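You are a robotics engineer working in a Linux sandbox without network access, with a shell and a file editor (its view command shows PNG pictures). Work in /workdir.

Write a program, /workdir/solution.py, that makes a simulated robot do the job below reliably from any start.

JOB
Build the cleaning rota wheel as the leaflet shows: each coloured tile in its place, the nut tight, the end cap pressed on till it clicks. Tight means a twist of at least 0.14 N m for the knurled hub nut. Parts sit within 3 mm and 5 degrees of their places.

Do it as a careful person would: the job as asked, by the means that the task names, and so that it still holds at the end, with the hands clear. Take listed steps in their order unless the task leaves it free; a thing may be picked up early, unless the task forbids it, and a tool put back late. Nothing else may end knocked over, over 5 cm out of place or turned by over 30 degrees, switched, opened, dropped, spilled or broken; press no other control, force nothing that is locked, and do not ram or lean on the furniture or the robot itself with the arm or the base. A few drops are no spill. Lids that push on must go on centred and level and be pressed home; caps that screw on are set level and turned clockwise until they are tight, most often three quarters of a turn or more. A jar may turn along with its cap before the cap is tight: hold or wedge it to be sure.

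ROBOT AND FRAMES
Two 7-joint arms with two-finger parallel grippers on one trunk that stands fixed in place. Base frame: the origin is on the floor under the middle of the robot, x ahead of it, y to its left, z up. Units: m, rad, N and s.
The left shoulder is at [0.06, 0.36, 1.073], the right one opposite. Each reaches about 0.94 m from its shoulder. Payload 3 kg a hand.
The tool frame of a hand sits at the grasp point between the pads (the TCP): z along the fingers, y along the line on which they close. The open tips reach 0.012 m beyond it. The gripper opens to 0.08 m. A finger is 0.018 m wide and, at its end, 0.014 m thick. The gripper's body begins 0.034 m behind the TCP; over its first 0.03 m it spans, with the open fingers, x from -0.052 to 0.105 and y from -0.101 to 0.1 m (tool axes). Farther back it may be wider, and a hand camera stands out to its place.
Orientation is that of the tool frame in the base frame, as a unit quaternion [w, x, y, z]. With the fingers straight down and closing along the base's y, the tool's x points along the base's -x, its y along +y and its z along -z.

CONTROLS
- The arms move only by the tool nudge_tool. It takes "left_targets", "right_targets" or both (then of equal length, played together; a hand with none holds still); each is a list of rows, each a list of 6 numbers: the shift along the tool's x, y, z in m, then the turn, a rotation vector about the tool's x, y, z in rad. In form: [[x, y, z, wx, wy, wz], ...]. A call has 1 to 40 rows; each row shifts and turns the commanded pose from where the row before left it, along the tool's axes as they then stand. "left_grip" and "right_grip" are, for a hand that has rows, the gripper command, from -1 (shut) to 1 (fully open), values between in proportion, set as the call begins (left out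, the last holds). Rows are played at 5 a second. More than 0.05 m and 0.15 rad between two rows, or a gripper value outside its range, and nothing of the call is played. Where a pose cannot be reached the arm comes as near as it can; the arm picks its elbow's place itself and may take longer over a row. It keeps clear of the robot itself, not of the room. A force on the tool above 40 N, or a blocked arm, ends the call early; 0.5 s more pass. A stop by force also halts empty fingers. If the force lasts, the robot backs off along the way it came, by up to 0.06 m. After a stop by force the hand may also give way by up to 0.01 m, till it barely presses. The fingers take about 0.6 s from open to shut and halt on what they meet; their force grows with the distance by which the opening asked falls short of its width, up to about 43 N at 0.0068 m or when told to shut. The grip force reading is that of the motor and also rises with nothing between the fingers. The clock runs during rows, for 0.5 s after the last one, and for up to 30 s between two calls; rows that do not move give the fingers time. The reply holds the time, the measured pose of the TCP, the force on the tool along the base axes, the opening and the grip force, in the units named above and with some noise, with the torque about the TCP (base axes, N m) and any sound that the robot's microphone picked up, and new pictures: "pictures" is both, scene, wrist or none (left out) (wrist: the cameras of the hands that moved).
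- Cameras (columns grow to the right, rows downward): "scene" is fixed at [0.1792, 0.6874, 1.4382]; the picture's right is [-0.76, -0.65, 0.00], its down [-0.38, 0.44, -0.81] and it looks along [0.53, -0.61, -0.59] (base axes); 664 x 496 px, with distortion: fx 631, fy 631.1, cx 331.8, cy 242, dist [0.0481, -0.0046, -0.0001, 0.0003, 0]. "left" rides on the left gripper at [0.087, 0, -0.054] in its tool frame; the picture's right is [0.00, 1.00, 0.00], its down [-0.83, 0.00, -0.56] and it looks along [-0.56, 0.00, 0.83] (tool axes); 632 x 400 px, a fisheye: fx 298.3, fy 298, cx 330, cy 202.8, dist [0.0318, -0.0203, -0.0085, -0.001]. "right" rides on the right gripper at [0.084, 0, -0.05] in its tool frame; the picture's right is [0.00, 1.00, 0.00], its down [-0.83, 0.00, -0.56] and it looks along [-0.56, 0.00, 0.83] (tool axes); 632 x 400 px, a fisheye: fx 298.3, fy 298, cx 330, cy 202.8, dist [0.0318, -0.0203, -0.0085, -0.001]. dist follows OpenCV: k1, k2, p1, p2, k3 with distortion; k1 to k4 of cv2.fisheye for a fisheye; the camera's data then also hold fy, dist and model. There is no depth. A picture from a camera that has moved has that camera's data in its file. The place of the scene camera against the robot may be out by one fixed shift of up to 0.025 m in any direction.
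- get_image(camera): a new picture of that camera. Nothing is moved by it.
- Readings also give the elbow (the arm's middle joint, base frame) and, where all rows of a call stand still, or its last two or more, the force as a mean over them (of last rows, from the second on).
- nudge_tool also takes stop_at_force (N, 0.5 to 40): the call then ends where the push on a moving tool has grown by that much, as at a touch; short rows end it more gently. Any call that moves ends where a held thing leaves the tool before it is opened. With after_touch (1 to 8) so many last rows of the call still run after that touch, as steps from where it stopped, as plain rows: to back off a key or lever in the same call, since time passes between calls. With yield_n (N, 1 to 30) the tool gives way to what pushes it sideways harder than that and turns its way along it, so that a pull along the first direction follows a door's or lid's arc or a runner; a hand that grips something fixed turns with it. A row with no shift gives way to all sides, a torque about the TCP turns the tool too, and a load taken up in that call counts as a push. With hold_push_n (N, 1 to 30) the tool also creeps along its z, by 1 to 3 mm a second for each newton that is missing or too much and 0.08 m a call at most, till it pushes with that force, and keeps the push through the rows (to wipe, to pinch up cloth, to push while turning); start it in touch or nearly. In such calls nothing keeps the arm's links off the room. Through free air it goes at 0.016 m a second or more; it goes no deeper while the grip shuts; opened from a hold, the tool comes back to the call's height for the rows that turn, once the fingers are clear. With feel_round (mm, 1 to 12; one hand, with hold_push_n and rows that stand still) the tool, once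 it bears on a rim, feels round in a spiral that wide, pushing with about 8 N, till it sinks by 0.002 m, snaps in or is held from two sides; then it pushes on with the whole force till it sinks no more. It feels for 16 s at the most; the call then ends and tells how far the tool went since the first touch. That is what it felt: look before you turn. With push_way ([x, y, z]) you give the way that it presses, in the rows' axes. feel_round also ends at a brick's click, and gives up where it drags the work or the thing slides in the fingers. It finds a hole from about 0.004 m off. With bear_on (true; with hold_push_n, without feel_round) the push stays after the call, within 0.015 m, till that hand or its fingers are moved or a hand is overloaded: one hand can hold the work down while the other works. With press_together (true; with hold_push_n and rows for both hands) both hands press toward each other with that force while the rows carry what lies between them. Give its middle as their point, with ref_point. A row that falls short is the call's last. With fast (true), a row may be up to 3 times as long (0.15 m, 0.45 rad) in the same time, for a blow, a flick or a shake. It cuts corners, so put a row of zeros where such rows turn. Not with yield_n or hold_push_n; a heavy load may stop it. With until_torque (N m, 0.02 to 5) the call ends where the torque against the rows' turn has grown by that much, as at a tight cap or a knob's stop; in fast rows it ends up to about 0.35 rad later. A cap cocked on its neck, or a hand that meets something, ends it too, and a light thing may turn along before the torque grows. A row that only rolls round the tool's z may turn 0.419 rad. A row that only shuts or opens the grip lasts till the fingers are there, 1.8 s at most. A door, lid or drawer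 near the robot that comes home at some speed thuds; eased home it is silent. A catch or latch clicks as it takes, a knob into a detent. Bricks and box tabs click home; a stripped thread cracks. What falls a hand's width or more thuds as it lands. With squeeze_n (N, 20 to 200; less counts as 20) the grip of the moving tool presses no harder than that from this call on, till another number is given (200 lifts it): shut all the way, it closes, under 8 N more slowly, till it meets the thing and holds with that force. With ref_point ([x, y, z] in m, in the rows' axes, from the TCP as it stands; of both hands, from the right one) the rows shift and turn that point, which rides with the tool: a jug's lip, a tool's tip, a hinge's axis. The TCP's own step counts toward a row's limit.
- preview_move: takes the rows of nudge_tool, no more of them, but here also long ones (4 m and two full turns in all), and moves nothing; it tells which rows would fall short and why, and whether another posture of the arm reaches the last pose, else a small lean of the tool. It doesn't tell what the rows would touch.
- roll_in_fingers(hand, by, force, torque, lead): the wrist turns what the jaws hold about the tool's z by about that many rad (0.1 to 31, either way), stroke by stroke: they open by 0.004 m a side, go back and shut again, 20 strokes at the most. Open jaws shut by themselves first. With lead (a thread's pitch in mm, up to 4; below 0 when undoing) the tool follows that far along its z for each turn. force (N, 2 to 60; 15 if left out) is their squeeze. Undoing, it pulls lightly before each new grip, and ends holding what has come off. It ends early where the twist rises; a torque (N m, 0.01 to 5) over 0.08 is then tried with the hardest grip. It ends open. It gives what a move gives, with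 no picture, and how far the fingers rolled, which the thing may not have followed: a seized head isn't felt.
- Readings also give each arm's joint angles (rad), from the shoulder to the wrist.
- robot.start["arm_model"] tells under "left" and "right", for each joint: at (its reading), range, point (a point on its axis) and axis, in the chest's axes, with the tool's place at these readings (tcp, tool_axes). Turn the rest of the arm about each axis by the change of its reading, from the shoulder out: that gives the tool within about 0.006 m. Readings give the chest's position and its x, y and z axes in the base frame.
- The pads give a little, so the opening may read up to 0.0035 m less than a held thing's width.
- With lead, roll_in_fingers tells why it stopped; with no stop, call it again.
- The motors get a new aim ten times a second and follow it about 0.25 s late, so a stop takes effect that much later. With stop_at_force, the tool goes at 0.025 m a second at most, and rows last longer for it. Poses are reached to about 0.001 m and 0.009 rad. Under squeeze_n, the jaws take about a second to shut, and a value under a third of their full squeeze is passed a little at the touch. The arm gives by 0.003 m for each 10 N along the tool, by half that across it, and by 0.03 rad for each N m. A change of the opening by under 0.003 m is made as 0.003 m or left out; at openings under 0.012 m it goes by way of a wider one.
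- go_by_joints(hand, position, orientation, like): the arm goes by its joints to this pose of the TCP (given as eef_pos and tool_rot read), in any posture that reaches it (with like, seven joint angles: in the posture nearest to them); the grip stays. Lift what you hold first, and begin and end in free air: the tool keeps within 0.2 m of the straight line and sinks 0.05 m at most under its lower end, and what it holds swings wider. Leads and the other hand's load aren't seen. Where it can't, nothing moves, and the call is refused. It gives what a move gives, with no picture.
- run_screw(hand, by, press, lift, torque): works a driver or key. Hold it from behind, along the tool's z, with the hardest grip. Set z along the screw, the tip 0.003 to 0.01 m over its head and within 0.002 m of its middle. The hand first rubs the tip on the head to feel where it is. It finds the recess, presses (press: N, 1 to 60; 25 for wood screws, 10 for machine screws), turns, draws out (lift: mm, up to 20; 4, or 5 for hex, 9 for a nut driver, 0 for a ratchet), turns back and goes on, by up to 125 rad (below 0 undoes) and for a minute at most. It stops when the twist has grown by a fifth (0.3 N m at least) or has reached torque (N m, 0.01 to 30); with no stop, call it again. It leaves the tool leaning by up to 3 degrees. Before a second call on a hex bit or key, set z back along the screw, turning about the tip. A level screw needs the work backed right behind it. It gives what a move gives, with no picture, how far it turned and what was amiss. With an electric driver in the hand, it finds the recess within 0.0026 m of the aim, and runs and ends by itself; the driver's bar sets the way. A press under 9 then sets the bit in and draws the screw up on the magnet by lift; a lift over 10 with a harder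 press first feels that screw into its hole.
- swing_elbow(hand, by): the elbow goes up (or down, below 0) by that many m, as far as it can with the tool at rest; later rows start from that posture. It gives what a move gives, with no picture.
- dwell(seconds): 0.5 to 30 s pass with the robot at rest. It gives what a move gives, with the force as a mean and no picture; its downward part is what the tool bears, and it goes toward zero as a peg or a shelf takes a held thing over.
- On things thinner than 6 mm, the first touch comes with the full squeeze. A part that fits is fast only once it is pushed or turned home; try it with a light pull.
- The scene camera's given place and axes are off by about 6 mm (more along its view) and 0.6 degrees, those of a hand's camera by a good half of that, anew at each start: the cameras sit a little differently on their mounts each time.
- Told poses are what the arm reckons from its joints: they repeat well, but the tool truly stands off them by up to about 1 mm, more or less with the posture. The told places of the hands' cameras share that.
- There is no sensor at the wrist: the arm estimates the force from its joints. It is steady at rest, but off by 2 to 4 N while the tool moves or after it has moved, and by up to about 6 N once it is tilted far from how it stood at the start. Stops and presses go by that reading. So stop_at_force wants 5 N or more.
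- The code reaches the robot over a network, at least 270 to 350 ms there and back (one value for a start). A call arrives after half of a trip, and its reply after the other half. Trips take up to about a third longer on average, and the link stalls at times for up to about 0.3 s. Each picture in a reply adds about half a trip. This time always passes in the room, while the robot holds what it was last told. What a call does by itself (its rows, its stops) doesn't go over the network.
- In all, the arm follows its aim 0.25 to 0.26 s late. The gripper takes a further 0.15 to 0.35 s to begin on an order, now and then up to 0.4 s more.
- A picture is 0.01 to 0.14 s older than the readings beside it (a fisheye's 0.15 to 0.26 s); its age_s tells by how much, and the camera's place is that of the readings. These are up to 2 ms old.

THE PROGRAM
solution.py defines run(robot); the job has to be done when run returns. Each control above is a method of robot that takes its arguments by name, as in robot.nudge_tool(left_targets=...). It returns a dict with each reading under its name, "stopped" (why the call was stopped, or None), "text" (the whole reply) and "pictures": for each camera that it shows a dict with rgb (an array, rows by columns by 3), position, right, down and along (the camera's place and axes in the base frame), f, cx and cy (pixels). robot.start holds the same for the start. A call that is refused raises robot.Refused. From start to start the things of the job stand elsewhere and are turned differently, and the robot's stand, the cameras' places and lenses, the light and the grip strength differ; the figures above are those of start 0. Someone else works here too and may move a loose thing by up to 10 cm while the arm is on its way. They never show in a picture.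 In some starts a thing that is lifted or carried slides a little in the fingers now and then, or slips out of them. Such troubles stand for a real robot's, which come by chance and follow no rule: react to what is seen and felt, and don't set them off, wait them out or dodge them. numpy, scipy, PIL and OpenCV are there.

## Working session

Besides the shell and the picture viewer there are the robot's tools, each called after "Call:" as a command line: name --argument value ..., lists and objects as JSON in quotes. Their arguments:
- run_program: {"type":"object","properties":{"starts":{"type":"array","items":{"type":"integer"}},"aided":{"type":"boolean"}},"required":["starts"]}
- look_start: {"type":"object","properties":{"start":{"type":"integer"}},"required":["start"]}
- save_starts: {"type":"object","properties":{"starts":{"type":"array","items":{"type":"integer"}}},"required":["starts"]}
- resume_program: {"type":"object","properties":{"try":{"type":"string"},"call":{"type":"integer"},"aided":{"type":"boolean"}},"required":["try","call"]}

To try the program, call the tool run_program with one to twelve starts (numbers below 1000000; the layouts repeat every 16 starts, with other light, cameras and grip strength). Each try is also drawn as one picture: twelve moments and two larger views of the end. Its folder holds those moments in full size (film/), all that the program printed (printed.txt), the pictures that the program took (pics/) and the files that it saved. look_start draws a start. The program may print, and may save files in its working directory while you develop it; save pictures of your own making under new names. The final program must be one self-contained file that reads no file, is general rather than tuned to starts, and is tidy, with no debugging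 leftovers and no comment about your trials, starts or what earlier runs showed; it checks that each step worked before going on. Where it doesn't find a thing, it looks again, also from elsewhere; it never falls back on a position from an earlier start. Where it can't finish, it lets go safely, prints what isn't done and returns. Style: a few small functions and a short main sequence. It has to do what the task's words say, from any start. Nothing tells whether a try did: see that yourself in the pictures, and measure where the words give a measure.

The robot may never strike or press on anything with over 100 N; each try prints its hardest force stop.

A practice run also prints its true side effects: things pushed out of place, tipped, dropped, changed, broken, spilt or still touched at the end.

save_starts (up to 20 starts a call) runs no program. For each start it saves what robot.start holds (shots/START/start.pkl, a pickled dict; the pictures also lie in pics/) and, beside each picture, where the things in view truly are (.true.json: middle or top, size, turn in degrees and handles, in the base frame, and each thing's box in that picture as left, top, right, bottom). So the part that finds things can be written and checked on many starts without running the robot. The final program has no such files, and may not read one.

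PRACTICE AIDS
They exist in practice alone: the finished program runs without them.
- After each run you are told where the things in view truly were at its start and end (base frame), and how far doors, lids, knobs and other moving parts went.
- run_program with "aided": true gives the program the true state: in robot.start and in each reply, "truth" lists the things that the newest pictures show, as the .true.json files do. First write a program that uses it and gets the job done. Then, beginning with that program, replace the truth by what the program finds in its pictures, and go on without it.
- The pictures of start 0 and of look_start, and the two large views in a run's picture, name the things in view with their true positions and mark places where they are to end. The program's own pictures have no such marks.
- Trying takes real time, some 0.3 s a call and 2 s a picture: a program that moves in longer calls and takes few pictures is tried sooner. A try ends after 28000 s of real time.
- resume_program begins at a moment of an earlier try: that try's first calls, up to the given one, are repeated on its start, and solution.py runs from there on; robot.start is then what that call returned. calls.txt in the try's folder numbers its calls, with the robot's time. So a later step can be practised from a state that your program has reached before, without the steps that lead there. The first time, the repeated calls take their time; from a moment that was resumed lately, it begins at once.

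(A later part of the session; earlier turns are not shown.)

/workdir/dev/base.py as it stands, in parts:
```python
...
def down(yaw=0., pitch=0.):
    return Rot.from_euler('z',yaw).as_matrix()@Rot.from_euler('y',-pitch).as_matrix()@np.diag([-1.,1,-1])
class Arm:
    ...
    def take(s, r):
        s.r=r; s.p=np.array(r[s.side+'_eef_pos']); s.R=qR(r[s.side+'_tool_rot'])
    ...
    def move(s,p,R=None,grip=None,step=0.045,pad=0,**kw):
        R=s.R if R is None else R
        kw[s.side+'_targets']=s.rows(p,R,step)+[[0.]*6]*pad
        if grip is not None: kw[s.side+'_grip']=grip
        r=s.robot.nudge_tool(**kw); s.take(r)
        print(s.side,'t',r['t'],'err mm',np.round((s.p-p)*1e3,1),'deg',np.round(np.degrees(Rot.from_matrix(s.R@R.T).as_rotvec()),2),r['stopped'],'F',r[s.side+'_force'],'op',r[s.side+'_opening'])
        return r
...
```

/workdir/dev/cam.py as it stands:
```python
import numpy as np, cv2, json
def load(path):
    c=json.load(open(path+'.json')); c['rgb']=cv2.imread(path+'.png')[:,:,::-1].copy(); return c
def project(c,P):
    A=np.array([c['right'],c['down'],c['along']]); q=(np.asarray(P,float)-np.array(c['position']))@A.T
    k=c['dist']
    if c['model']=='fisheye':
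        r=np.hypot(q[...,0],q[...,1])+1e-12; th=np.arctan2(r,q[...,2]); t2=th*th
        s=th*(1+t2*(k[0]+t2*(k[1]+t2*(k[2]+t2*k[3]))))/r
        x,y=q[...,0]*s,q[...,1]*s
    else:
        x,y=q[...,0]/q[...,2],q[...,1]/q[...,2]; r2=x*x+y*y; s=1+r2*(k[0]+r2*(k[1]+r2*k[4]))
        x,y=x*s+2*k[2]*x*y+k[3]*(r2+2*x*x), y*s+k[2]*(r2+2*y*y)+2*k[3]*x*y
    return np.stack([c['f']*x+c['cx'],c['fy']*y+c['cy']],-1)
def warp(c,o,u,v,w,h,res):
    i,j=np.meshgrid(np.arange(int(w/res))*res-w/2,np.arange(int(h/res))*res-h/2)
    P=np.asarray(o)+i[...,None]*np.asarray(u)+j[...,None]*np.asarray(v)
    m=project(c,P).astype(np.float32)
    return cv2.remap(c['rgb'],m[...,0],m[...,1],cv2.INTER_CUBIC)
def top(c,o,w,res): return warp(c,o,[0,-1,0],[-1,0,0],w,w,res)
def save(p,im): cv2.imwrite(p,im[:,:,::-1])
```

Call:
run_program --starts '[0]'

```text
start 0: the program ran to its end; ended at 36 s after 18 calls; force stops 0; side effects: none; picture: runs/004_start0/film.png
truly, at the start (base frame, m): rota base middle [0.681, 0.038, 0.79], turned -91.0 degrees; red chore tile middle [0.756, 0.269, 0.748], turned -89.0 degrees; yellow chore tile middle [0.597, 0.328, 0.748], turned -118.0 degrees; blue chore tile middle [0.674, -0.193, 0.748], turned -90.0 degrees; orange chore tile middle [0.762, -0.176, 0.748], turned -90.0 degrees; green chore tile middle [0.687, 0.269, 0.748], turned -91.0 degrees; purple chore tile middle [0.593, -0.204, 0.748], turned -102.0 degrees; spacer bush middle [0.853, -0.138, 0.749], turned -113.0 degrees; room number wheel middle [0.884, 0.345, 0.749], turned -83.0 degrees; week disc middle [0.837, -0.287, 0.746], turned -86.0 degrees; brass collar middle [0.862, 0.217, 0.745], turned -108.0 degrees; knurled hub nut middle [0.839, -0.212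, 0.748], turned -88.0 degrees; end cap middle [0.572, -0.318, 0.748], turned -55.0 degrees
truly, at the end (base frame, m): rota base middle [0.681, 0.038, 0.79], turned -91.0 degrees; red chore tile middle [0.756, 0.269, 0.748], turned -89.0 degrees; yellow chore tile middle [0.597, 0.328, 0.748], turned -118.0 degrees; blue chore tile middle [0.674, -0.193, 0.748], turned -90.0 degrees; orange chore tile middle [0.762, -0.176, 0.748], turned -90.0 degrees; green chore tile middle [0.687, 0.269, 0.748], turned -91.0 degrees; purple chore tile middle [0.593, -0.204, 0.748], turned -102.0 degrees; spacer bush middle [0.853, -0.138, 0.749], turned -113.0 degrees; room number wheel middle [0.884, 0.345, 0.749], turned -83.0 degrees; week disc middle [0.837, -0.287, 0.746], turned -86.0 degrees; brass collar middle [0.862, 0.217, 0.745], turned -108.0 degrees; knurled hub nut middle [0.839, -0.212, 0.748], turned -88.0 degrees; end cap middle [0.572, -0.318, 0.748], turned -55.0 degrees
, 0.7, 0.6] op 0.08
right t 7.4 err mm [ 0.  -0.1  0.2] deg [ 0.1  -0.29  0.03] None F [-3.8, -0.2, 0.9] op 0.08
t: 7.4
left_eef_pos: [0.5497, 0.1199, 0.9997]
left_tool_rot: [0.0, 0.0, 1.0, 0.0]
left_force: [-1.6, -0.3, -0.3]
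left_mean force: [-1.6, -0.19, -0.26]
left_ft_torque: [0.07, -0.17, -0.09]
left_opening: 0.08
left_grip_force: 0.0
left_joint angles: [0.284, 0.077, 0.173, 2.169, -0.017, 0.897, 0.468]
left_elbow: [0.1571, 0.317, 1.382]
right_eef_pos: [0.55, -0.0681, 1.0819]
right_tool_rot: [-0.334, 0.625, -0.623, -0.331]
right_force: [-3.8, -0.2, 0.9]
right_mean force: [-3.42, -0.17, 0.52]
right_ft_torque: [-0.06, -0.23, -0.13]
right_opening: 0.08
right_grip_force: 0.0
right_joint angles: [0.463, -0.021, -0.131, 2.231, 1.218, 0.986, -2.005]
right_elbow: [0.1319, -0.3359, 1.3911]
right joints allow a turn about the tool's z of: [4.014, -1.571]
chest position: [-0.0001, 0.0001, 1.0731]
chest axes: [[1.0, 0.0, 0.0], [0.0, 1.0, 0.0], [0.0, 0.0, 1.0]]
left t 11.6 err mm [-0.4 -0.1 -0.3] deg [ 0.16 -0.   -0.07] None F [-1.0, 0.7, -0.7] op 0.08
[0.337, 0.077, 0.12, 2.168, -0.016, 0.901, 2.035]
left t 16.2 err mm [-0.5 -0.2 -0.2] deg [ 0.    0.   -0.11] None F [-0.9, -0.2, -0.4] op 0.08
[0.279, 0.077, 0.178, 2.169, -0.016, 0.897, 0.466]
left t 20.7 err mm [-0.3  0.2  0. ] deg [-0.16 -0.    0.07] None F [-2.3, -1.6, -1.1] op 0.08
[0.22, 0.077, 0.237, 2.171, -0.017, 0.895, -1.1]
left t 25.3 err mm [-0.3 -0.2  0.1] deg [-0.    0.11  0.05] None F [-1.3, 0.5, -1.0] op 0.08
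[0.162, 0.079, 0.297, 2.168, -0.028, 0.901, -2.66]
{'stopped': None, 'text': 'taken', 'taken': ''}
left t 30.3 err mm [-0.4 -0.3  0.1] deg [ 0.24 -0.08 -0.  ] None F [-0.7, -0.8, -1.2] op 0.0
left t 33.3 err mm [0.7 0.4 0. ] deg [-0.32 -0.   -0.08] None F [-1.1, -1.1, -1.4] op 0.04
t: 36.1
left_eef_pos: [0.6, 0.3003, 0.9998]
left_tool_rot: [0.0, -0.002, 1.0, 0.002]
left_force: [-2.1, -0.8, -1.8]
left_ft_torque: [0.09, -0.32, 0.02]
left_opening: 0.04
left_grip_force: 0.1
left_joint angles: [0.082, 0.07, 0.03, 2.176, -0.007, 0.897, 0.119]
left_elbow: [0.1638, 0.3491, 1.3831]
right_eef_pos: [0.5501, -0.0679, 1.0817]
right_tool_rot: [-0.333, 0.625, -0.623, -0.332]
right_force: [-3.8, -0.6, 0.8]
right_ft_torque: [-0.01, -0.24, -0.11]
right_opening: 0.08
right_grip_force: 0.0
right_joint angles: [0.463, -0.021, -0.131, 2.231, 1.218, 0.986, -2.005]
right_elbow: [0.1319, -0.3359, 1.3911]
chest position: [0.0, 0.0001, 1.0731]
chest axes: [[1.0, 0.0001, -0.0001], [-0.0001, 1.0, 0.0], [0.0001, 0.0, 1.0]]
```

```bash
cd /workdir; head -12 runs/004_start0/printed.txt | cut -c1-900; ls runs/004_start0/pics/*.png; python3 -c "
import sys,glob; sys.path.insert(0,'dev')
from cam import *
fs=sorted(glob.glob('runs/004_start0/pics/*right.png'))[2:]
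out=[]
for f in fs:
    c=load(f[:-4]); im=warp(c,[0.55,0.12,1.06],[-1,0,0],[0,0,-1],0.26,0.2,0.0004).copy()
    for x in np.arange(-0.12,0.13,0.02): cv2.line(im,(int((x+0.13)/0.0004),0),(int((x+0.13)/0.0004),500),(0,255,0) if abs(x)>1e-6 else (255,0,0),1)
    for z in np.arange(-0.08,0.1,0.02): cv2.line(im,(0,int((z+0.1)/0.0004)),(650,int((z+0.1)/0.0004)),(0,255,0) if abs(z-0.06)>1e-6 else (255,0,0),1)
    out.append(im)
save('pics/a.png',np.vstack([np.hstack(out[:2]),np.hstack(out[2:4])]))
"
```

```text
1.0733957290649414 {'stopped': None, 'text': 'left hand would fall short: row 1, 2, 3 (row 1: the arm is stretched; short by 0.164 m and 0.0 rad; no clear posture reaches the last pose from here)', 'left hand would fall short': 'row 1, 2, 3 (row 1: the arm is stretched; short by 0.164 m and 0.0 rad; no clear posture reaches the last pose from here)', 'pictures': {}}
1.637129306793213 every row is in reach
3.5701191425323486 left hand would fall short: row 2, 3 (row 2: joint 2, 7 at its end (1 is at the shoulder); short by 0.002 m and 0.506 rad; another posture of the arm reaches the last pose)
left t 3.3 err mm [-0.3 -0.2 -0.4] deg [0. 0. 0.] None F [-1.4, 0.7, 0.6] op 0.08
right t 7.4 err mm [ 0.  -0.1  0.2] deg [ 0.1  -0.29  0.03] None F [-3.8, -0.2, 0.9] op 0.08
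t: 7.4
left_eef_pos: [0.5497, 0.1199, 0.9997]
left_tool_rot: [0.0, 0.0, 1.0, 0.0]
left_force: [-1.6, -0.3, -0.3]
left_mean force: [-1.6, -0.19, -0.26]
left_ft_torque: [0.07, -0.17, -0.09]
left_opening: 0.08
runs/004_start0/pics/000_left.png
runs/004_start0/pics/000_right.png
runs/004_start0/pics/000_scene.png
runs/004_start0/pics/005_right.png
runs/004_start0/pics/005_scene.png
runs/004_start0/pics/007_right.png
runs/004_start0/pics/010_right.png
runs/004_start0/pics/012_right.png
runs/004_start0/pics/015_right.png
runs/004_start0/pics/016_scene.png
runs/004_start0/pics/017_left.png
runs/004_start0/pics/018_right.png
runs/004_start0/pics/019_left.png
```

View /workdir/pics/a.png

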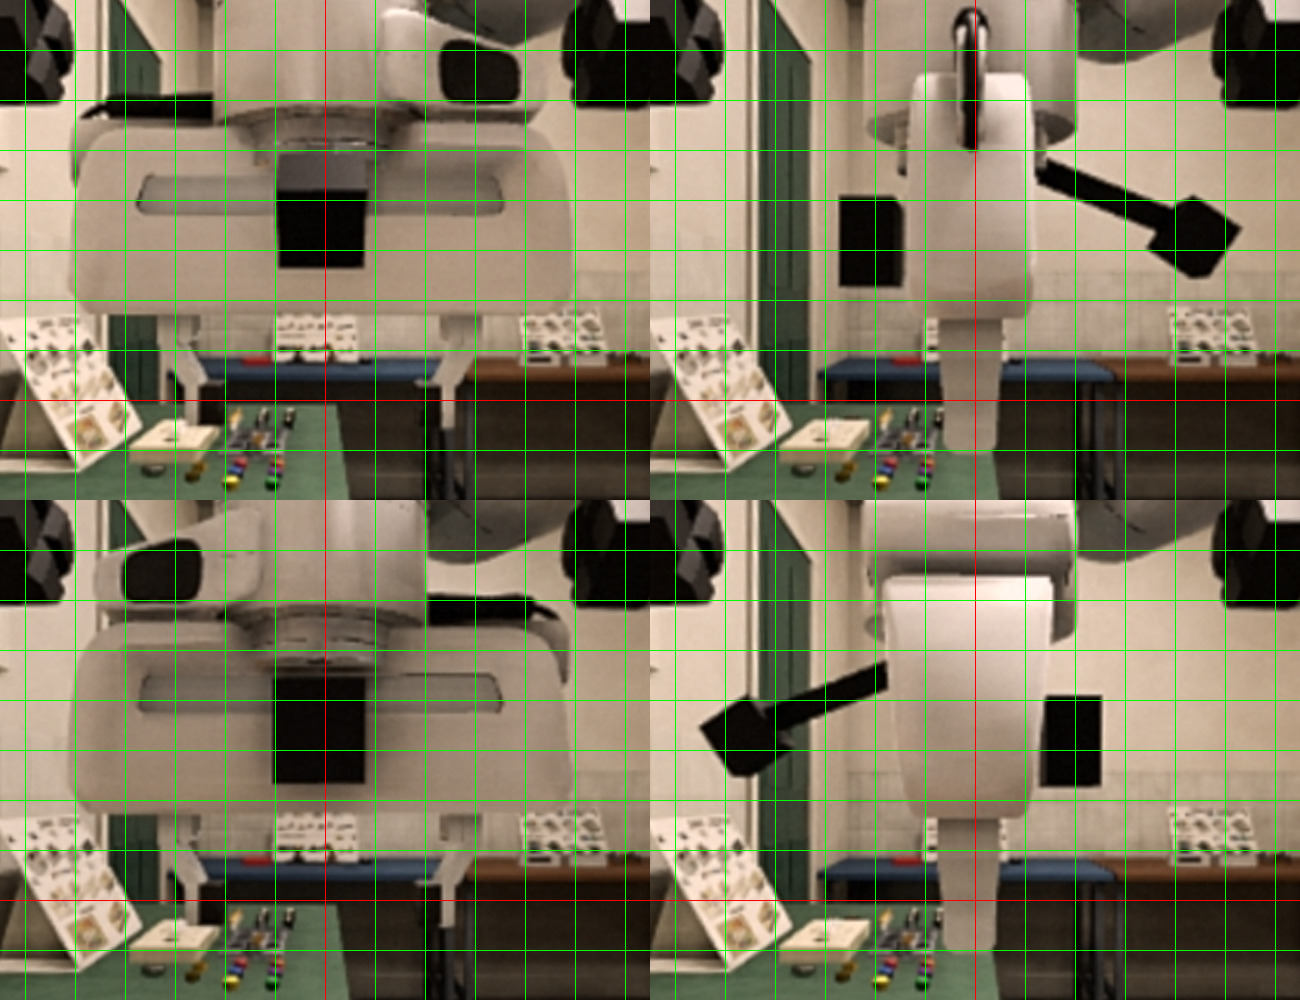

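```bash
cd /workdir; python3 -c "
import sys,glob; sys.path.insert(0,'dev')
from cam import *
c=load('runs/003_start0/pics/021_left'); print(c['position'])
a=top(c,[0.69,0.038,0.753],0.27,0.0003)
b=cv2.resize(c['rgb'][150:300,280:355],None,fx=6,fy=6,interpolation=cv2.INTER_CUBIC)
save('pics/a.png',np.hstack([a,b]))
out=[]
for n,p in [('029_right',[0.837,-0.287,0.752]),('030_right',[0.839,-0.212,0.756]),('031_right',[0.853,-0.138,0.758]),('034_right',[0.572,-0.318,0.757]),('025_left',[0.862,0.217,0.750]),('023_left',[0.884,0.345,0.759])]:
    c=load('runs/003_start0/pics/'+n); im=top(c,p,0.07,0.000175)
    if n[:3]=='030': im=np.clip(im*3.0,0,255).astype(np.uint8)
    out.append(im[:399,:399])
save('pics/b.png',np.vstack([np.hstack(out[:3]),np.hstack(out[3:])]))
"
```

```text
[0.6041, 0.0405, 0.9188]
```

View /workdir/pics/a.png

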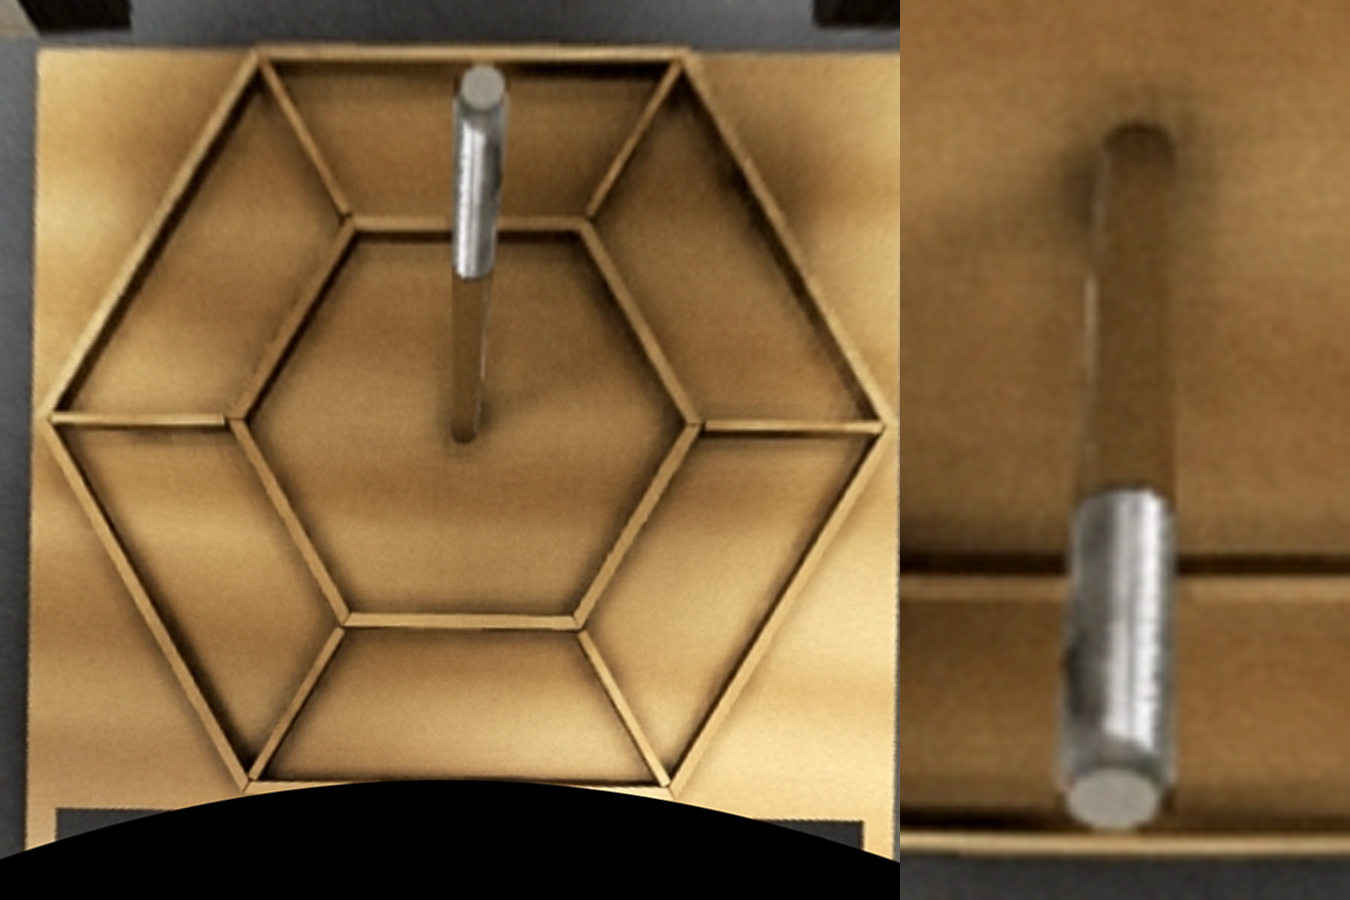

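View /workdir/pics/b.png

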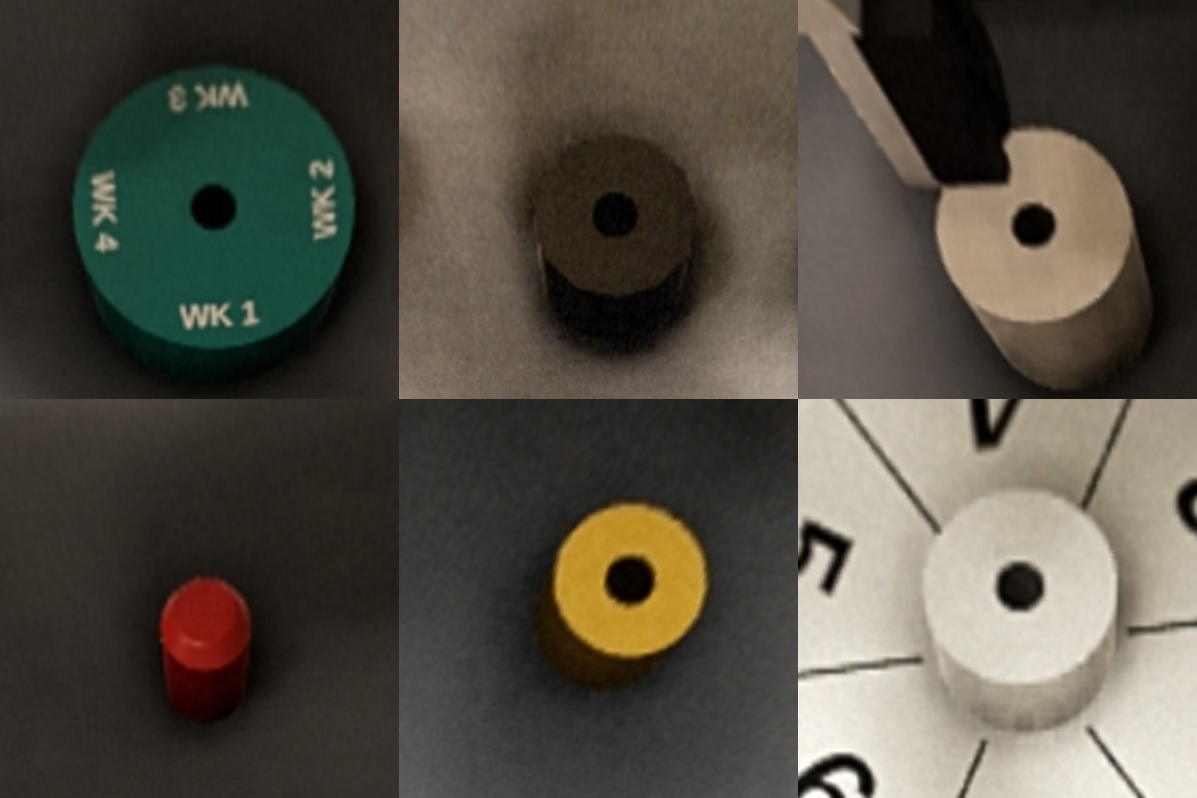

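```bash
cd /workdir; cat > dev/kin.py <<'EOF'
import numpy as np
from scipy.spatial.transform import Rotation as Rot
def rot(v): return Rot.from_rotvec(v).as_matrix()
def tool(aim, lean=0., roll=0.):
    """aim: heading of camera side; lean: fingers point toward aim"""
    return rot([0,0,aim])@rot([roll,0,0])@rot([0,-lean,0])@np.diag([1.,-1,-1])
class Chain:
    def __init__(s,start,side):
        m=start['arm_model'][side]; o=np.array(start['chest position'])
        s.q0=np.array(m['at']); s.lo,s.hi=np.array(m['range']).T
        s.pt=np.array(m['point'])+o; s.ax=np.array(m['axis']); s.ax/=np.linalg.norm(s.ax,axis=1)[:,None]
        s.tcp=np.array(m['tcp'])+o; s.R=Rot.from_matrix(np.array(m['tool_axes']).T).as_matrix()
    def fk(s,q):
        n=len(q); R=np.tile(np.eye(3),(n,1,1)); t=np.zeros((n,3)); P=[];A=[]
        for j in range(7):
            P.append(R@s.pt[j]+t); A.append(R@s.ax[j])
            R=R@rot((q[:,j]-s.q0[j])[:,None]*s.ax[j]); t=P[-1]-R@s.pt[j]
        return R@s.tcp+t,R@s.R,np.stack(P,1),np.stack(A,1)
    def ik(s,p,R,q,rest,it=60):
        q=q.copy()
        for i in range(it):
            pp,RR,P,A=s.fk(q)
            e=np.c_[p-pp,0.3*Rot.from_matrix(R@RR.transpose(0,2,1)).as_rotvec()]
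            J=np.concatenate([np.cross(A,pp[:,None]-P),0.3*A],2).transpose(0,2,1)
            Ji=J.transpose(0,2,1)@np.linalg.inv(J@J.transpose(0,2,1)+(1e-3 if i<it-15 else 1e-4)*np.eye(6))
            g=(rest-q)*np.array([0,0,1,0,0,0,0])*0.3+2*(np.maximum(s.lo+0.3-q,0)-np.maximum(q-s.hi+0.3,0))*0.2
            g=g*(i<it-15)
            dq=(Ji@(e-(J@g[...,None])[...,0])[...,None])[...,0]+g
            dq*=np.minimum(1,0.4/np.abs(dq).max(1))[:,None]
            q=np.clip(q+dq,s.lo+0.02,s.hi-0.02)
        pp,RR,P,A=s.fk(q)
        err=np.linalg.norm(p-pp,axis=1)+0.3*Rot.from_matrix(R@RR.transpose(0,2,1)).magnitude()
        return q,err,P
EOF
cat > dev/study.py <<'EOF'
import sys,pickle,json; sys.path.insert(0,'dev')
from kin import *
np.set_printoptions(precision=2,suppress=True,linewidth=200)
def stretch(ch,p,R):
    # least shoulder-wrist distance
    w=p-0.207*R[:,2]-ch.pt[0]; a=w@R[:,2]; b=np.sqrt(w@w-a*a)
    return np.hypot(a,b-0.088)
ang=dict(red=180,yellow=240,blue=300,orange=0,green=60,purple=120)
for i in range(16):
    st=pickle.load(open(f'shots/{i}/start.pkl','rb')); T={t['name'].split()[0]:t for t in json.load(open(f'shots/{i}/pics/000_scene.true.json'))['things']}
    ch={s:Chain(st,s) for s in('left','right')}
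    psi=np.radians(T['rota']['yaw']+90); u=lambda a:np.array([np.cos(a),np.sin(a),0])
    post=np.array(T['rota']['centre'])+0.012*u(psi); post[2]=0.77
    line=f'{i:2d} x={post[0]:.3f} psi={np.degrees(psi):4.0f} '
    for s,sg in (('left',-1),('right',1)):
        aim=psi+sg*np.pi/2; p=post+0.0845*u(psi)-0.014*u(aim)
        line+=f' {s}: '+' '.join(f'{stretch(ch[s],p,tool(aim,np.radians(l),-sg*np.radians(-r))):.3f}' for l,r in((30,0),(30,5),(30,10),(30,15),(30,20)))
    w=np.array(T['room']['centre']); a=np.arctan2(w[1]-.36,w[0]-.06)
    line+='  wheel '+' '.join(f'{stretch(ch["left"],w+[0,0,0.008],tool(a,np.radians(l))):.3f}' for l in (30,35,40,45))
    line+='  post '+' '.join(f'{stretch(ch[s],post+[0,0,0.05],tool(0,0)):.3f}' for s in ch)
    line+='  nut '+f'{stretch(ch["right"],np.array(T["knurled"]["centre"]),tool(0,0)):.3f}'
    print(line)
EOF
python3 dev/study.py
```

```text
 0 x=0.693 psi=  -1  left: 0.674 0.688 0.702 0.716 0.731 right: 0.695 0.707 0.720 0.734 0.748  wheel 0.669 0.663 0.659 0.658  post 0.624 0.661  nut 0.715
 1 x=0.701 psi=  -6  left: 0.686 0.700 0.715 0.730 0.746 right: 0.700 0.711 0.723 0.736 0.749  wheel 0.687 0.680 0.676 0.675  post 0.621 0.680  nut 0.600
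 2 x=0.696 psi=  -6  left: 0.686 0.700 0.714 0.729 0.745 right: 0.689 0.701 0.713 0.725 0.739  wheel 0.675 0.669 0.665 0.663  post 0.624 0.667  nut 0.738
 3 x=0.712 psi=   4  left: 0.678 0.690 0.704 0.718 0.733 right: 0.729 0.742 0.755 0.770 0.784  wheel 0.684 0.678 0.674 0.672  post 0.634 0.685  nut 0.664
 4 x=0.748 psi=   2  left: 0.715 0.729 0.743 0.757 0.772 right: 0.758 0.771 0.785 0.799 0.813  wheel 0.730 0.723 0.719 0.717  post 0.666 0.717  nut 0.642
 5 x=0.763 psi=   4  left: 0.728 0.741 0.755 0.769 0.783 right: 0.772 0.786 0.800 0.814 0.829  wheel 0.684 0.678 0.674 0.672  post 0.684 0.725  nut 0.607
 6 x=0.778 psi=   0  left: 0.749 0.762 0.777 0.792 0.807 right: 0.780 0.793 0.806 0.820 0.834  wheel 0.727 0.720 0.716 0.714  post 0.695 0.741  nut 0.588
 7 x=0.723 psi=   8  left: 0.682 0.694 0.707 0.720 0.734 right: 0.743 0.757 0.771 0.786 0.801  wheel 0.704 0.698 0.693 0.692  post 0.648 0.689  nut 0.610
 8 x=0.772 psi=  -8  left: 0.759 0.773 0.789 0.804 0.820 right: 0.758 0.770 0.782 0.795 0.808  wheel 0.603 0.598 0.594 0.594  post 0.688 0.738  nut 0.621
 9 x=0.694 psi=   5  left: 0.658 0.671 0.684 0.698 0.712 right: 0.715 0.727 0.741 0.755 0.770  wheel 0.720 0.714 0.709 0.707  post 0.618 0.670  nut 0.594
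10 x=0.773 psi= -11  left: 0.767 0.781 0.797 0.812 0.829 right: 0.751 0.762 0.774 0.786 0.799  wheel 0.688 0.681 0.677 0.676  post 0.690 0.737  nut 0.612
11 x=0.733 psi= -10  left: 0.727 0.741 0.756 0.772 0.788 right: 0.717 0.728 0.739 0.752 0.764  wheel 0.673 0.667 0.663 0.662  post 0.654 0.702  nut 0.655
12 x=0.759 psi=   0  left: 0.731 0.745 0.759 0.774 0.789 right: 0.762 0.774 0.788 0.802 0.816  wheel 0.672 0.666 0.662 0.661  post 0.678 0.724  nut 0.622
13 x=0.702 psi=   0  left: 0.673 0.687 0.701 0.716 0.731 right: 0.716 0.728 0.741 0.754 0.768  wheel 0.708 0.701 0.697 0.695  post 0.620 0.683  nut 0.582
14 x=0.695 psi=   2  left: 0.662 0.675 0.689 0.704 0.719 right: 0.715 0.727 0.740 0.754 0.768  wheel 0.665 0.659 0.655 0.654  post 0.613 0.678  nut 0.600
15 x=0.734 psi=  -7  left: 0.722 0.736 0.751 0.766 0.782 right: 0.724 0.735 0.747 0.760 0.773  wheel 0.720 0.714 0.709 0.707  post 0.655 0.702  nut 0.624
```

```bash
cd /workdir; cat dev/base.py > solution.py; cat >> solution.py <<'EOF'
def tool(aim, lean=0.):
    return Rot.from_euler('z',np.radians(aim)).as_matrix()@Rot.from_euler('y',-np.radians(lean)).as_matrix()@np.diag([1.,-1,-1])
def run(robot):
    T={t['name']:t for t in robot.start['truth']}
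    b=np.array(T['rota base']['centre']); b[0]+=0.012; b[2]=0.752
    L=Arm(robot,'left'); R=Arm(robot,'right')
    log=[]
    def view(A,aim,lean,h,off=(0,0)):
        Rt=tool(aim,lean); al=Rt@np.array([-0.56,0,0.83])
        c=b+np.r_[off,0]-al*h/abs(al[2]); p=c-Rt@np.array([0.086,0,-0.053])
        q=Rot.from_matrix(Rt).as_quat()
        try:
            r=robot.go_by_joints(hand=A.side,position=[float(v) for v in p],orientation=[float(q[3]),float(q[0]),float(q[1]),float(q[2])]); A.take(r)
        except robot.Refused as e:
            print('refused',aim,lean,e); return
        r=A.move(p,Rt,pad=3,pictures='wrist'); print(aim,lean,r[A.side+'_joint angles'])
        log.append((A.side,r))
    view(L,180,0,0.2); view(L,180,0,0.26,(-0.04,0)); view(L,120,15,0.22); view(L,90,30,0.24); view(L,0,30,0.24); view(L,-40,30,0.22);view(L,-90,30,0.23); view(L,-130,10,0.22); view(L,180,0,0.19,(0.03,0.03))
    L.move([0.55,0.4,1.0],down())
    view(R,180,0,0.2); view(R,180,0,0.26,(-0.04,0)); view(R,120,15,0.22); view(R,90,30,0.24); view(R,30,30,0.24); view(R,-20,30,0.22);view(R,-90,20,0.23); view(R,-130,10,0.22)
    R.move([0.5,-0.36,1.0],R.R)
    pickle.dump(log,open('views.pkl','wb'))
    p=b+[0,0,0.13]
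    L.move(p,down(),pad=2)
    for i in range(3):
        r=robot.nudge_tool(left_targets=[[0]*6]*2); print('still',r['left_eef_pos'],r['left_tool_rot'])
    for d in [0.0002]*6+[-0.0002]*6+[0.001,-0.001,0.0005,-0.0005]:
        r=robot.nudge_tool(left_targets=[[d,d,0,0,0,0]]+[[0]*6]); print('step',d,r['left_eef_pos'],r['left_tool_rot'],r['left_mean force'] if 'left_mean force' in r else None)
    L.take(r)
    L.move(b+[0,0,0.066],down(),pad=2)
    L.move(L.p,grip=-1,pad=6,pictures='both')
    L.move(L.p+[-0.09,0,0],step=0.008,pad=2,pictures='both')
    print(L.r['text'])
    L.move(L.p,grip=0,pad=4)
    L.move(L.p+[0,0,0.1],pad=2,pictures='both')
EOF
```

```text
(no output)
```

Call:
run_program --starts '[12]' --aided true

```text
start 12: the program ran to its end; ended at 107 s after 57 calls; force stops 0; side effects: none; picture: runs/005_start12/film.png
truly, at the start (base frame, m): rota base middle [0.747, 0.05, 0.79], turned -90.0 degrees; red chore tile middle [0.76, 0.284, 0.748], turned -86.0 degrees; yellow chore tile middle [0.6, 0.301, 0.748], turned -94.0 degrees; blue chore tile middle [0.687, -0.2, 0.748], turned -102.0 degrees; orange chore tile middle [0.776, -0.167, 0.748], turned -93.0 degrees; green chore tile middle [0.679, 0.306, 0.748], turned -79.0 degrees; purple chore tile middle [0.562, -0.196, 0.748], turned -88.0 degrees; spacer bush middle [0.848, -0.151, 0.749], turned -74.0 degrees; room number wheel middle [0.887, 0.383, 0.749], turned -81.0 degrees; week disc middle [0.835, -0.282, 0.746], turned -114.0 degrees; brass collar middle [0.896, 0.217, 0.745], turned -59.0 degrees; knurled hub nut middle [0.758, -0.323, 0.748], turned -76.0 degrees; end cap middle [0.602, -0.327, 0.748], turned -69.0 degrees
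truly, at the end (base frame, m): rota base middle [0.658, 0.051, 0.79], turned -89.0 degrees; red chore tile middle [0.76, 0.284, 0.748], turned -86.0 degrees; yellow chore tile middle [0.6, 0.301, 0.748], turned -94.0 degrees; blue chore tile middle [0.687, -0.2, 0.748], turned -102.0 degrees; orange chore tile middle [0.776, -0.167, 0.748], turned -93.0 degrees; green chore tile middle [0.679, 0.306, 0.748], turned -79.0 degrees; purple chore tile middle [0.562, -0.196, 0.748], turned -88.0 degrees; spacer bush middle [0.848, -0.151, 0.749], turned -74.0 degrees; room number wheel middle [0.887, 0.383, 0.749], turned -81.0 degrees; week disc middle [0.835, -0.282, 0.746], turned -114.0 degrees; brass collar middle [0.896, 0.217, 0.745], turned -59.0 degrees; knurled hub nut middle [0.758, -0.323, 0.748], turned -76.0 degrees; end cap middle [0.602, -0.327, 0.748], turned -69.0 degrees; leaflet middle [1.029, -0.093, 0.873], turned -90.0 degrees
05] [-0.001, -0.002, 1.0, 0.001] None
step 0.0002 [0.7582, 0.0496, 0.8805] [-0.001, -0.002, 1.0, 0.001] None
step 0.0002 [0.7582, 0.0496, 0.8805] [-0.001, -0.002, 1.0, 0.001] None
step 0.0002 [0.7578, 0.0505, 0.8805] [-0.001, -0.002, 1.0, 0.001] None
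step 0.0002 [0.7578, 0.0505, 0.8804] [-0.001, -0.002, 1.0, 0.001] None
step 0.0002 [0.7578, 0.0505, 0.8805] [-0.001, -0.002, 1.0, 0.001] None
step -0.0002 [0.7578, 0.0505, 0.8805] [-0.001, -0.002, 1.0, 0.001] None
step -0.0002 [0.7578, 0.0505, 0.8805] [-0.001, -0.002, 1.0, 0.001] None
step -0.0002 [0.7578, 0.0504, 0.8805] [-0.001, -0.002, 1.0, 0.001] None
step -0.0002 [0.7581, 0.0496, 0.8805] [-0.001, -0.002, 1.0, 0.001] None
step -0.0002 [0.7581, 0.0497, 0.8806] [-0.001, -0.002, 1.0, 0.001] None
step -0.0002 [0.7581, 0.0497, 0.8806] [-0.001, -0.002, 1.0, 0.001] None
step 0.001 [0.7577, 0.0505, 0.8804] [-0.001, -0.002, 1.0, 0.001] None
step -0.001 [0.7584, 0.0497, 0.8802] [-0.001, -0.002, 1.0, 0.001] None
step 0.0005 [0.7584, 0.0498, 0.8803] [-0.001, -0.002, 1.0, 0.001] None
step -0.0005 [0.7584, 0.0498, 0.8803] [-0.001, -0.002, 1.0, 0.001] None
left t 95.5 err mm [ 0.  -0.1  0.3] deg [ 0.11  0.11 -0.34] None F [0.3, 0.3, 0.7] op 0.0801
left t 98.5 err mm [-0.2 -0.4  0.2] deg [-0.   -0.11 -0.  ] None F [-0.3, -1.4, 0.8] op 0.0077
left t 102.4 err mm [ 1.   0.8 -0.6] deg [-0.11 -0.11 -0.  ] None F [4.4, 2.1, 0.6] op 0.0077
t: 102.4
left_eef_pos: [0.6698, 0.0503, 0.8179]
left_tool_rot: [0.001, 0.003, 1.0, 0.0]
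left_force: [4.4, 2.1, 0.6]
left_mean force: [4.36, 1.89, 0.76]
left_ft_torque: [-0.11, 0.07, -0.13]
left_opening: 0.0077
left_grip_force: 33.1
left_joint angles: [0.136, 0.789, 0.386, 1.642, -0.389, 0.787, 0.691]
left_elbow: [0.3309, 0.291, 1.2421]
right_eef_pos: [0.5367, -0.2844, 0.978]
right_tool_rot: [0.047, 0.952, -0.164, 0.254]
right_force: [-2.5, -0.6, -2.2]
right_mean force: [-2.52, -0.71, -2.28]
right_ft_torque: [0.06, -0.22, 0.16]
right_opening: 0.0801
right_grip_force: 0.1
right_joint angles: [1.19, -0.297, -1.058, 2.592, -1.225, 0.504, -1.656]
right_elbow: [0.1072, -0.4371, 1.3871]
left joints allow a turn about the tool's z of: [4.712, -2.094]
chest position: [0.0001, 0.0001, 1.073]
chest axes: [[1.0, 0.0, -0.0001], [0.0, 1.0, 0.0], [0.0001, 0.0, 1.0]]
hardest press of base, trunk or arm so far: 47 N
stops so far: 1
left t 104.8 err mm [-0.8 -0.6  0.1] deg [0. 0. 0.] None F [0.9, 0.8, 0.6] op 0.0398
left t 106.6 err mm [-0.3  0.3  0.7] deg [-0.   -0.11 -0.  ] None F [2.0, 0.0, -0.6] op 0.0398
```

```bash
cd /workdir; head -45 runs/005_start12/printed.txt | cut -c1-220; ls runs/005_start12
```

```text
left t 4.0 err mm [-0.1  0.1  0. ] deg [-0.23 -0.23  0.34] None F [1.8, -0.1, 0.2] op 0.0801
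180 0 [0.487, 0.714, -0.054, 1.468, 0.047, 0.956, 0.424]
left t 7.2 err mm [-0.7 -0.4 -0.8] deg [-0.   -0.11  0.34] None F [1.7, 0.4, -0.5] op 0.0801
180 0 [0.602, 0.419, -0.115, 1.796, 0.056, 0.93, 0.469]
left t 11.9 err mm [-0.3 -0.5 -0.8] deg [0.29 0.08 0.09] None F [1.7, -0.6, 0.0] op 0.0801
120 15 [0.463, 1.243, -0.024, 0.49, -0.127, 1.63, -0.588]
refused 90 30 it found no way there; nothing moved
left t 16.9 err mm [ 0.3 -0.1  0.8] deg [ 0.13 -0.27  0.39] None F [2.3, 1.5, 0.9] op 0.0801
0 30 [0.033, 0.686, 0.459, 1.716, -1.093, 0.511, -1.901]
left t 20.9 err mm [ 0.2  0.3 -0.1] deg [0.11 0.03 0.34] None F [0.2, 2.1, 1.2] op 0.0801
-40 30 [-0.335, 0.88, 0.771, 1.751, -0.967, 0.339, -2.878]
left t 29.5 err mm [-0.1  0.2  0.2] deg [0.   0.2  0.11] None F [0.7, 2.6, -0.3] op 0.0801
-90 30 [0.164, 0.785, 0.169, 1.438, 0.522, 0.846, 1.515]
left t 32.7 err mm [-0.5  0.2  0. ] deg [ 0.08 -0.22  0.  ] None F [1.7, 1.4, -0.8] op 0.0801
-130 10 [0.428, 0.894, -0.028, 1.127, 0.202, 1.176, 1.199]
left t 36.2 err mm [-0.1 -0.1  0.1] deg [ 0.11 -0.    0.11] None F [1.0, -0.3, 0.6] op 0.0801
180 0 [0.093, 0.855, 0.417, 1.318, -0.363, 1.044, 0.565]
left t 39.0 err mm [-0.1 -0.2 -0.6] deg [-0.34 -0.11  0.  ] None F [1.3, 0.0, -1.3] op 0.0801
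right t 44.0 err mm [ 0.1 -0.7  0.3] deg [ 0.    0.   -0.34] None F [-0.3, 0.2, -0.9] op 0.0801
180 0 [0.613, 0.908, -0.08, 1.124, 0.07, 1.112, 0.538]
right t 47.4 err mm [ 0.1 -0.3  0.1] deg [-0.23  0.11  0.11] None F [0.6, -0.1, -0.2] op 0.0801
180 0 [0.721, 0.583, -0.122, 1.527, 0.077, 1.038, 0.579]
refused 120 15 it found no way there; nothing moved
right t 51.6 err mm [ 0.  -0.1  0.2] deg [-0.   -0.13  0.47] None F [-1.9, -0.4, -0.9] op 0.0801
90 30 [0.709, 0.953, -0.469, 1.192, 1.025, 1.054, 1.487]
right t 60.1 err mm [-0.6  0.6 -0. ] deg [ 0.17 -0.07 -0.09] None F [-3.5, -1.5, -0.8] op 0.0801
30 30 [0.241, 0.763, 0.311, 1.613, -0.553, 0.302, -2.759]
right t 64.0 err mm [0.  0.2 0.2] deg [ 0.06 -0.14  0.11] None F [-2.9, 0.1, -2.4] op 0.0801
-20 30 [0.976, 0.923, -0.485, 1.377, -0.124, 0.635, -1.984]
refused -90 20 it found no way there; nothing moved
refused -130 10 it found no way there; nothing moved
right t 68.4 err mm [ 36.5  75.5 -21.9] deg [-0.37  0.32  0.25] stopped in row 11 (right hand): the arm was blocked (forearm on something outside); the commanded pose is now the measured one F [-2.0, -0.9, -0.2] op 0.080
left t 71.6 err mm [-0.8 -0.7 -1.7] deg [0.23 0.11 0.23] None F [1.2, 1.4, 0.0] op 0.0801
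still [0.7582, 0.0496, 0.8805] [-0.001, -0.002, 1.0, 0.001]
still [0.7582, 0.0496, 0.8805] [-0.001, -0.002, 1.0, 0.001]
still [0.7582, 0.0495, 0.8805] [-0.001, -0.002, 1.0, 0.001]
step 0.0002 [0.7582, 0.0496, 0.8805] [-0.001, -0.002, 1.0, 0.001] None
step 0.0002 [0.7582, 0.0496, 0.8805] [-0.001, -0.002, 1.0, 0.001] None
step 0.0002 [0.7582, 0.0496, 0.8805] [-0.001, -0.002, 1.0, 0.001] None
step 0.0002 [0.7578, 0.0505, 0.8805] [-0.001, -0.002, 1.0, 0.001] None
step 0.0002 [0.7578, 0.0505, 0.8804] [-0.001, -0.002, 1.0, 0.001] None
step 0.0002 [0.7578, 0.0505, 0.8805] [-0.001, -0.002, 1.0, 0.001] None
step -0.0002 [0.7578, 0.0505, 0.8805] [-0.001, -0.002, 1.0, 0.001] None
step -0.0002 [0.7578, 0.0505, 0.8805] [-0.001, -0.002, 1.0, 0.001] None
step -0.0002 [0.7578, 0.0504, 0.8805] [-0.001, -0.002, 1.0, 0.001] None
calls.txt
film
film.png
pics
printed.txt
solution.py
views.pkl
```

View /workdir/runs/005_start12/film.png

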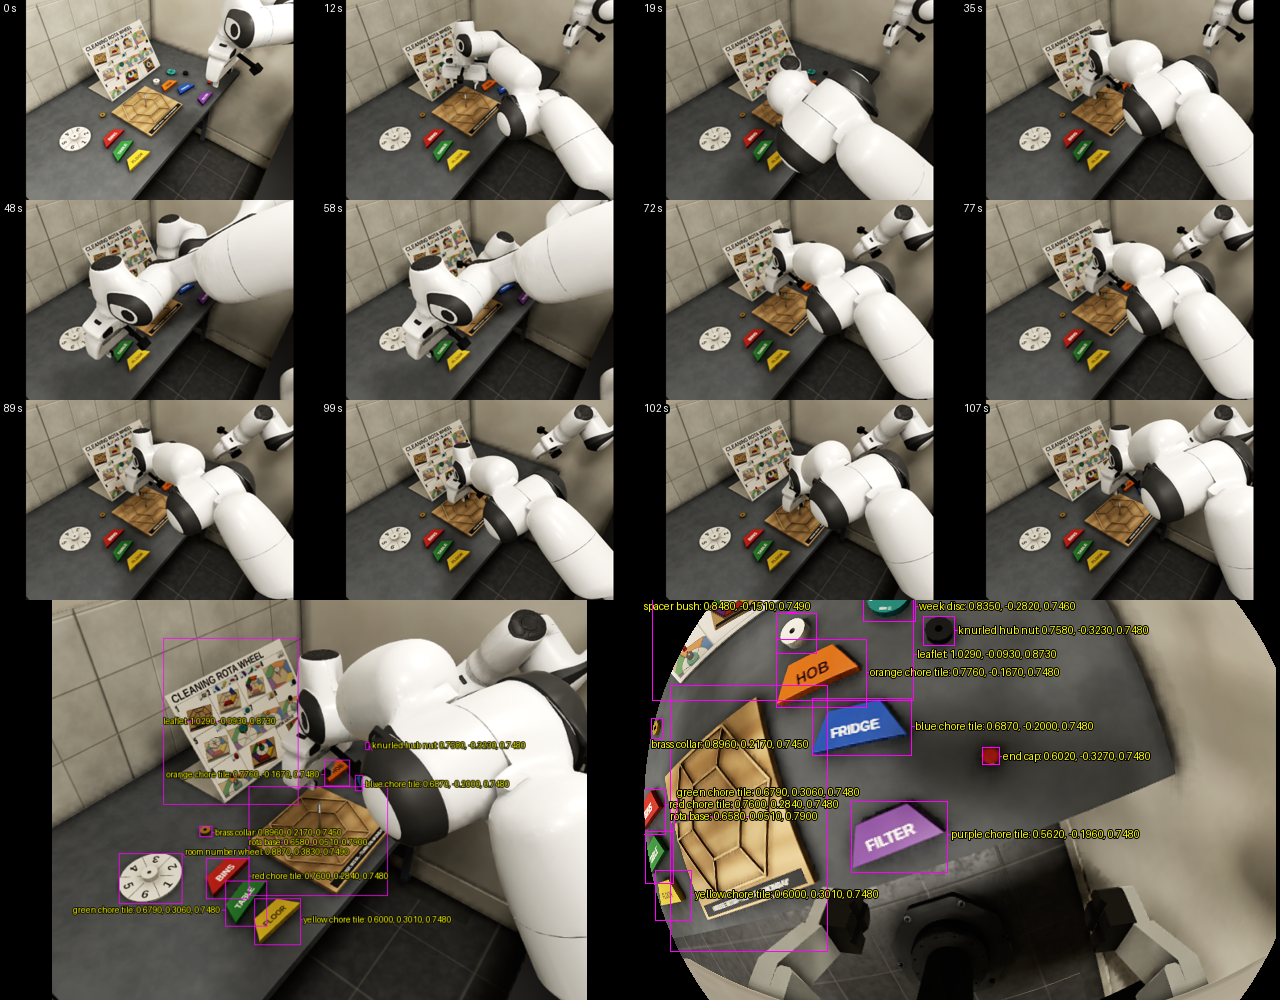

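```bash
cd /workdir; python3 -c "
import sys,glob; sys.path.insert(0,'dev')
from cam import *
out=[]
for i in range(16):
    c=load(f'shots/{i}/pics/000_right'); im=top(c,[0.75,-0.3,0.74],0.8,0.0025).copy()
    for y in (-0.4,-0.5,-0.6): cv2.line(im,(int((-0.3-y+0.4)/0.0025),0),(int((-0.3-y+0.4)/0.0025),320),(0,255,0),1)
    for x in (0.5,0.9,1.1): cv2.line(im,(0,int((0.75-x+0.4)/0.0025)),(320,int((0.75-x+0.4)/0.0025)),(0,255,0),1)
    out.append(im)
save('pics/a.png',np.vstack([np.hstack(out[i:i+4]) for i in range(0,16,4)]))
import pickle
for i in range(16):
    s=pickle.load(open(f'shots/{i}/start.pkl','rb')); print(i,s['left_eef_pos'],s['right_eef_pos'],s['right_elbow'],s['left_tool_rot'],round(s['pictures']['left']['f']))
"
```

```text
0 [0.6727, 0.1887, 1.1071] [0.5053, -0.4215, 1.0308] [0.0639, -0.3589, 1.4001] [0.0, 0.0, 1.0, 0.0] 298
1 [0.5785, 0.1449, 1.0377] [0.4524, -0.254, 1.0678] [0.003, -0.362, 1.3952] [0.0, 0.0, 1.0, 0.0] 298
2 [0.534, 0.1329, 1.0812] [0.5545, -0.3152, 1.045] [0.103, -0.3539, 1.397] [0.0, 0.0, 1.0, 0.0] 298
3 [0.6429, 0.1267, 1.0872] [0.5197, -0.2842, 1.1218] [0.0499, -0.3549, 1.3989] [0.0, 0.0, 1.0, 0.0] 298
4 [0.5954, 0.111, 1.1118] [0.4718, -0.3837, 1.1162] [-0.002, -0.3568, 1.394] [0.0, 0.001, 1.0, 0.0] 298
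5 [0.4051, 0.0638, 1.1066] [0.5819, -0.3094, 1.0652] [0.1231, -0.3531, 1.3931] [0.0, 0.002, 1.0, 0.0] 298
6 [0.4784, 0.0776, 1.0395] [0.5672, -0.3517, 1.0393] [0.116, -0.359, 1.3951] [0.0, 0.002, 1.0, 0.0] 298
7 [0.6094, 0.1731, 1.0325] [0.5242, -0.401, 1.1045] [0.0551, -0.359, 1.4] [0.0, 0.0, 1.0, 0.0] 298
8 [0.6201, 0.1663, 1.0577] [0.4474, -0.2919, 1.103] [-0.021, -0.3601, 1.39] [0.0, 0.0, 1.0, 0.0] 298
9 [0.6717, 0.1369, 1.0498] [0.5321, -0.3621, 1.0357] [0.084, -0.3601, 1.399] [0.0, 0.0, 1.0, 0.0] 298
10 [0.4058, 0.0631, 1.1129] [0.4544, -0.3487, 1.0382] [0.0031, -0.3609, 1.395] [0.0, 0.0, 1.0, 0.0] 298
11 [0.5682, 0.1248, 1.0417] [0.4608, -0.2819, 1.0715] [0.0037, -0.358, 1.3949] [0.0, 0.0, 1.0, 0.0] 298
12 [0.4074, 0.045, 1.0975] [0.4253, -0.305, 1.0494] [-0.0299, -0.359, 1.3869] [0.0, 0.001, 1.0, 0.0] 298
13 [0.5305, 0.1431, 1.125] [0.4437, -0.2641, 1.0892] [-0.015, -0.3612, 1.391] [0.0, 0.0, 1.0, 0.0] 298
14 [0.5589, 0.1787, 1.0548] [0.5578, -0.3516, 1.0562] [0.1002, -0.3589, 1.397] [0.0, 0.0, 1.0, 0.0] 298
15 [0.6119, 0.1101, 1.0369] [0.5218, -0.3597, 1.1102] [0.0499, -0.3609, 1.399] [0.0, 0.0, 1.0, 0.0] 298
```

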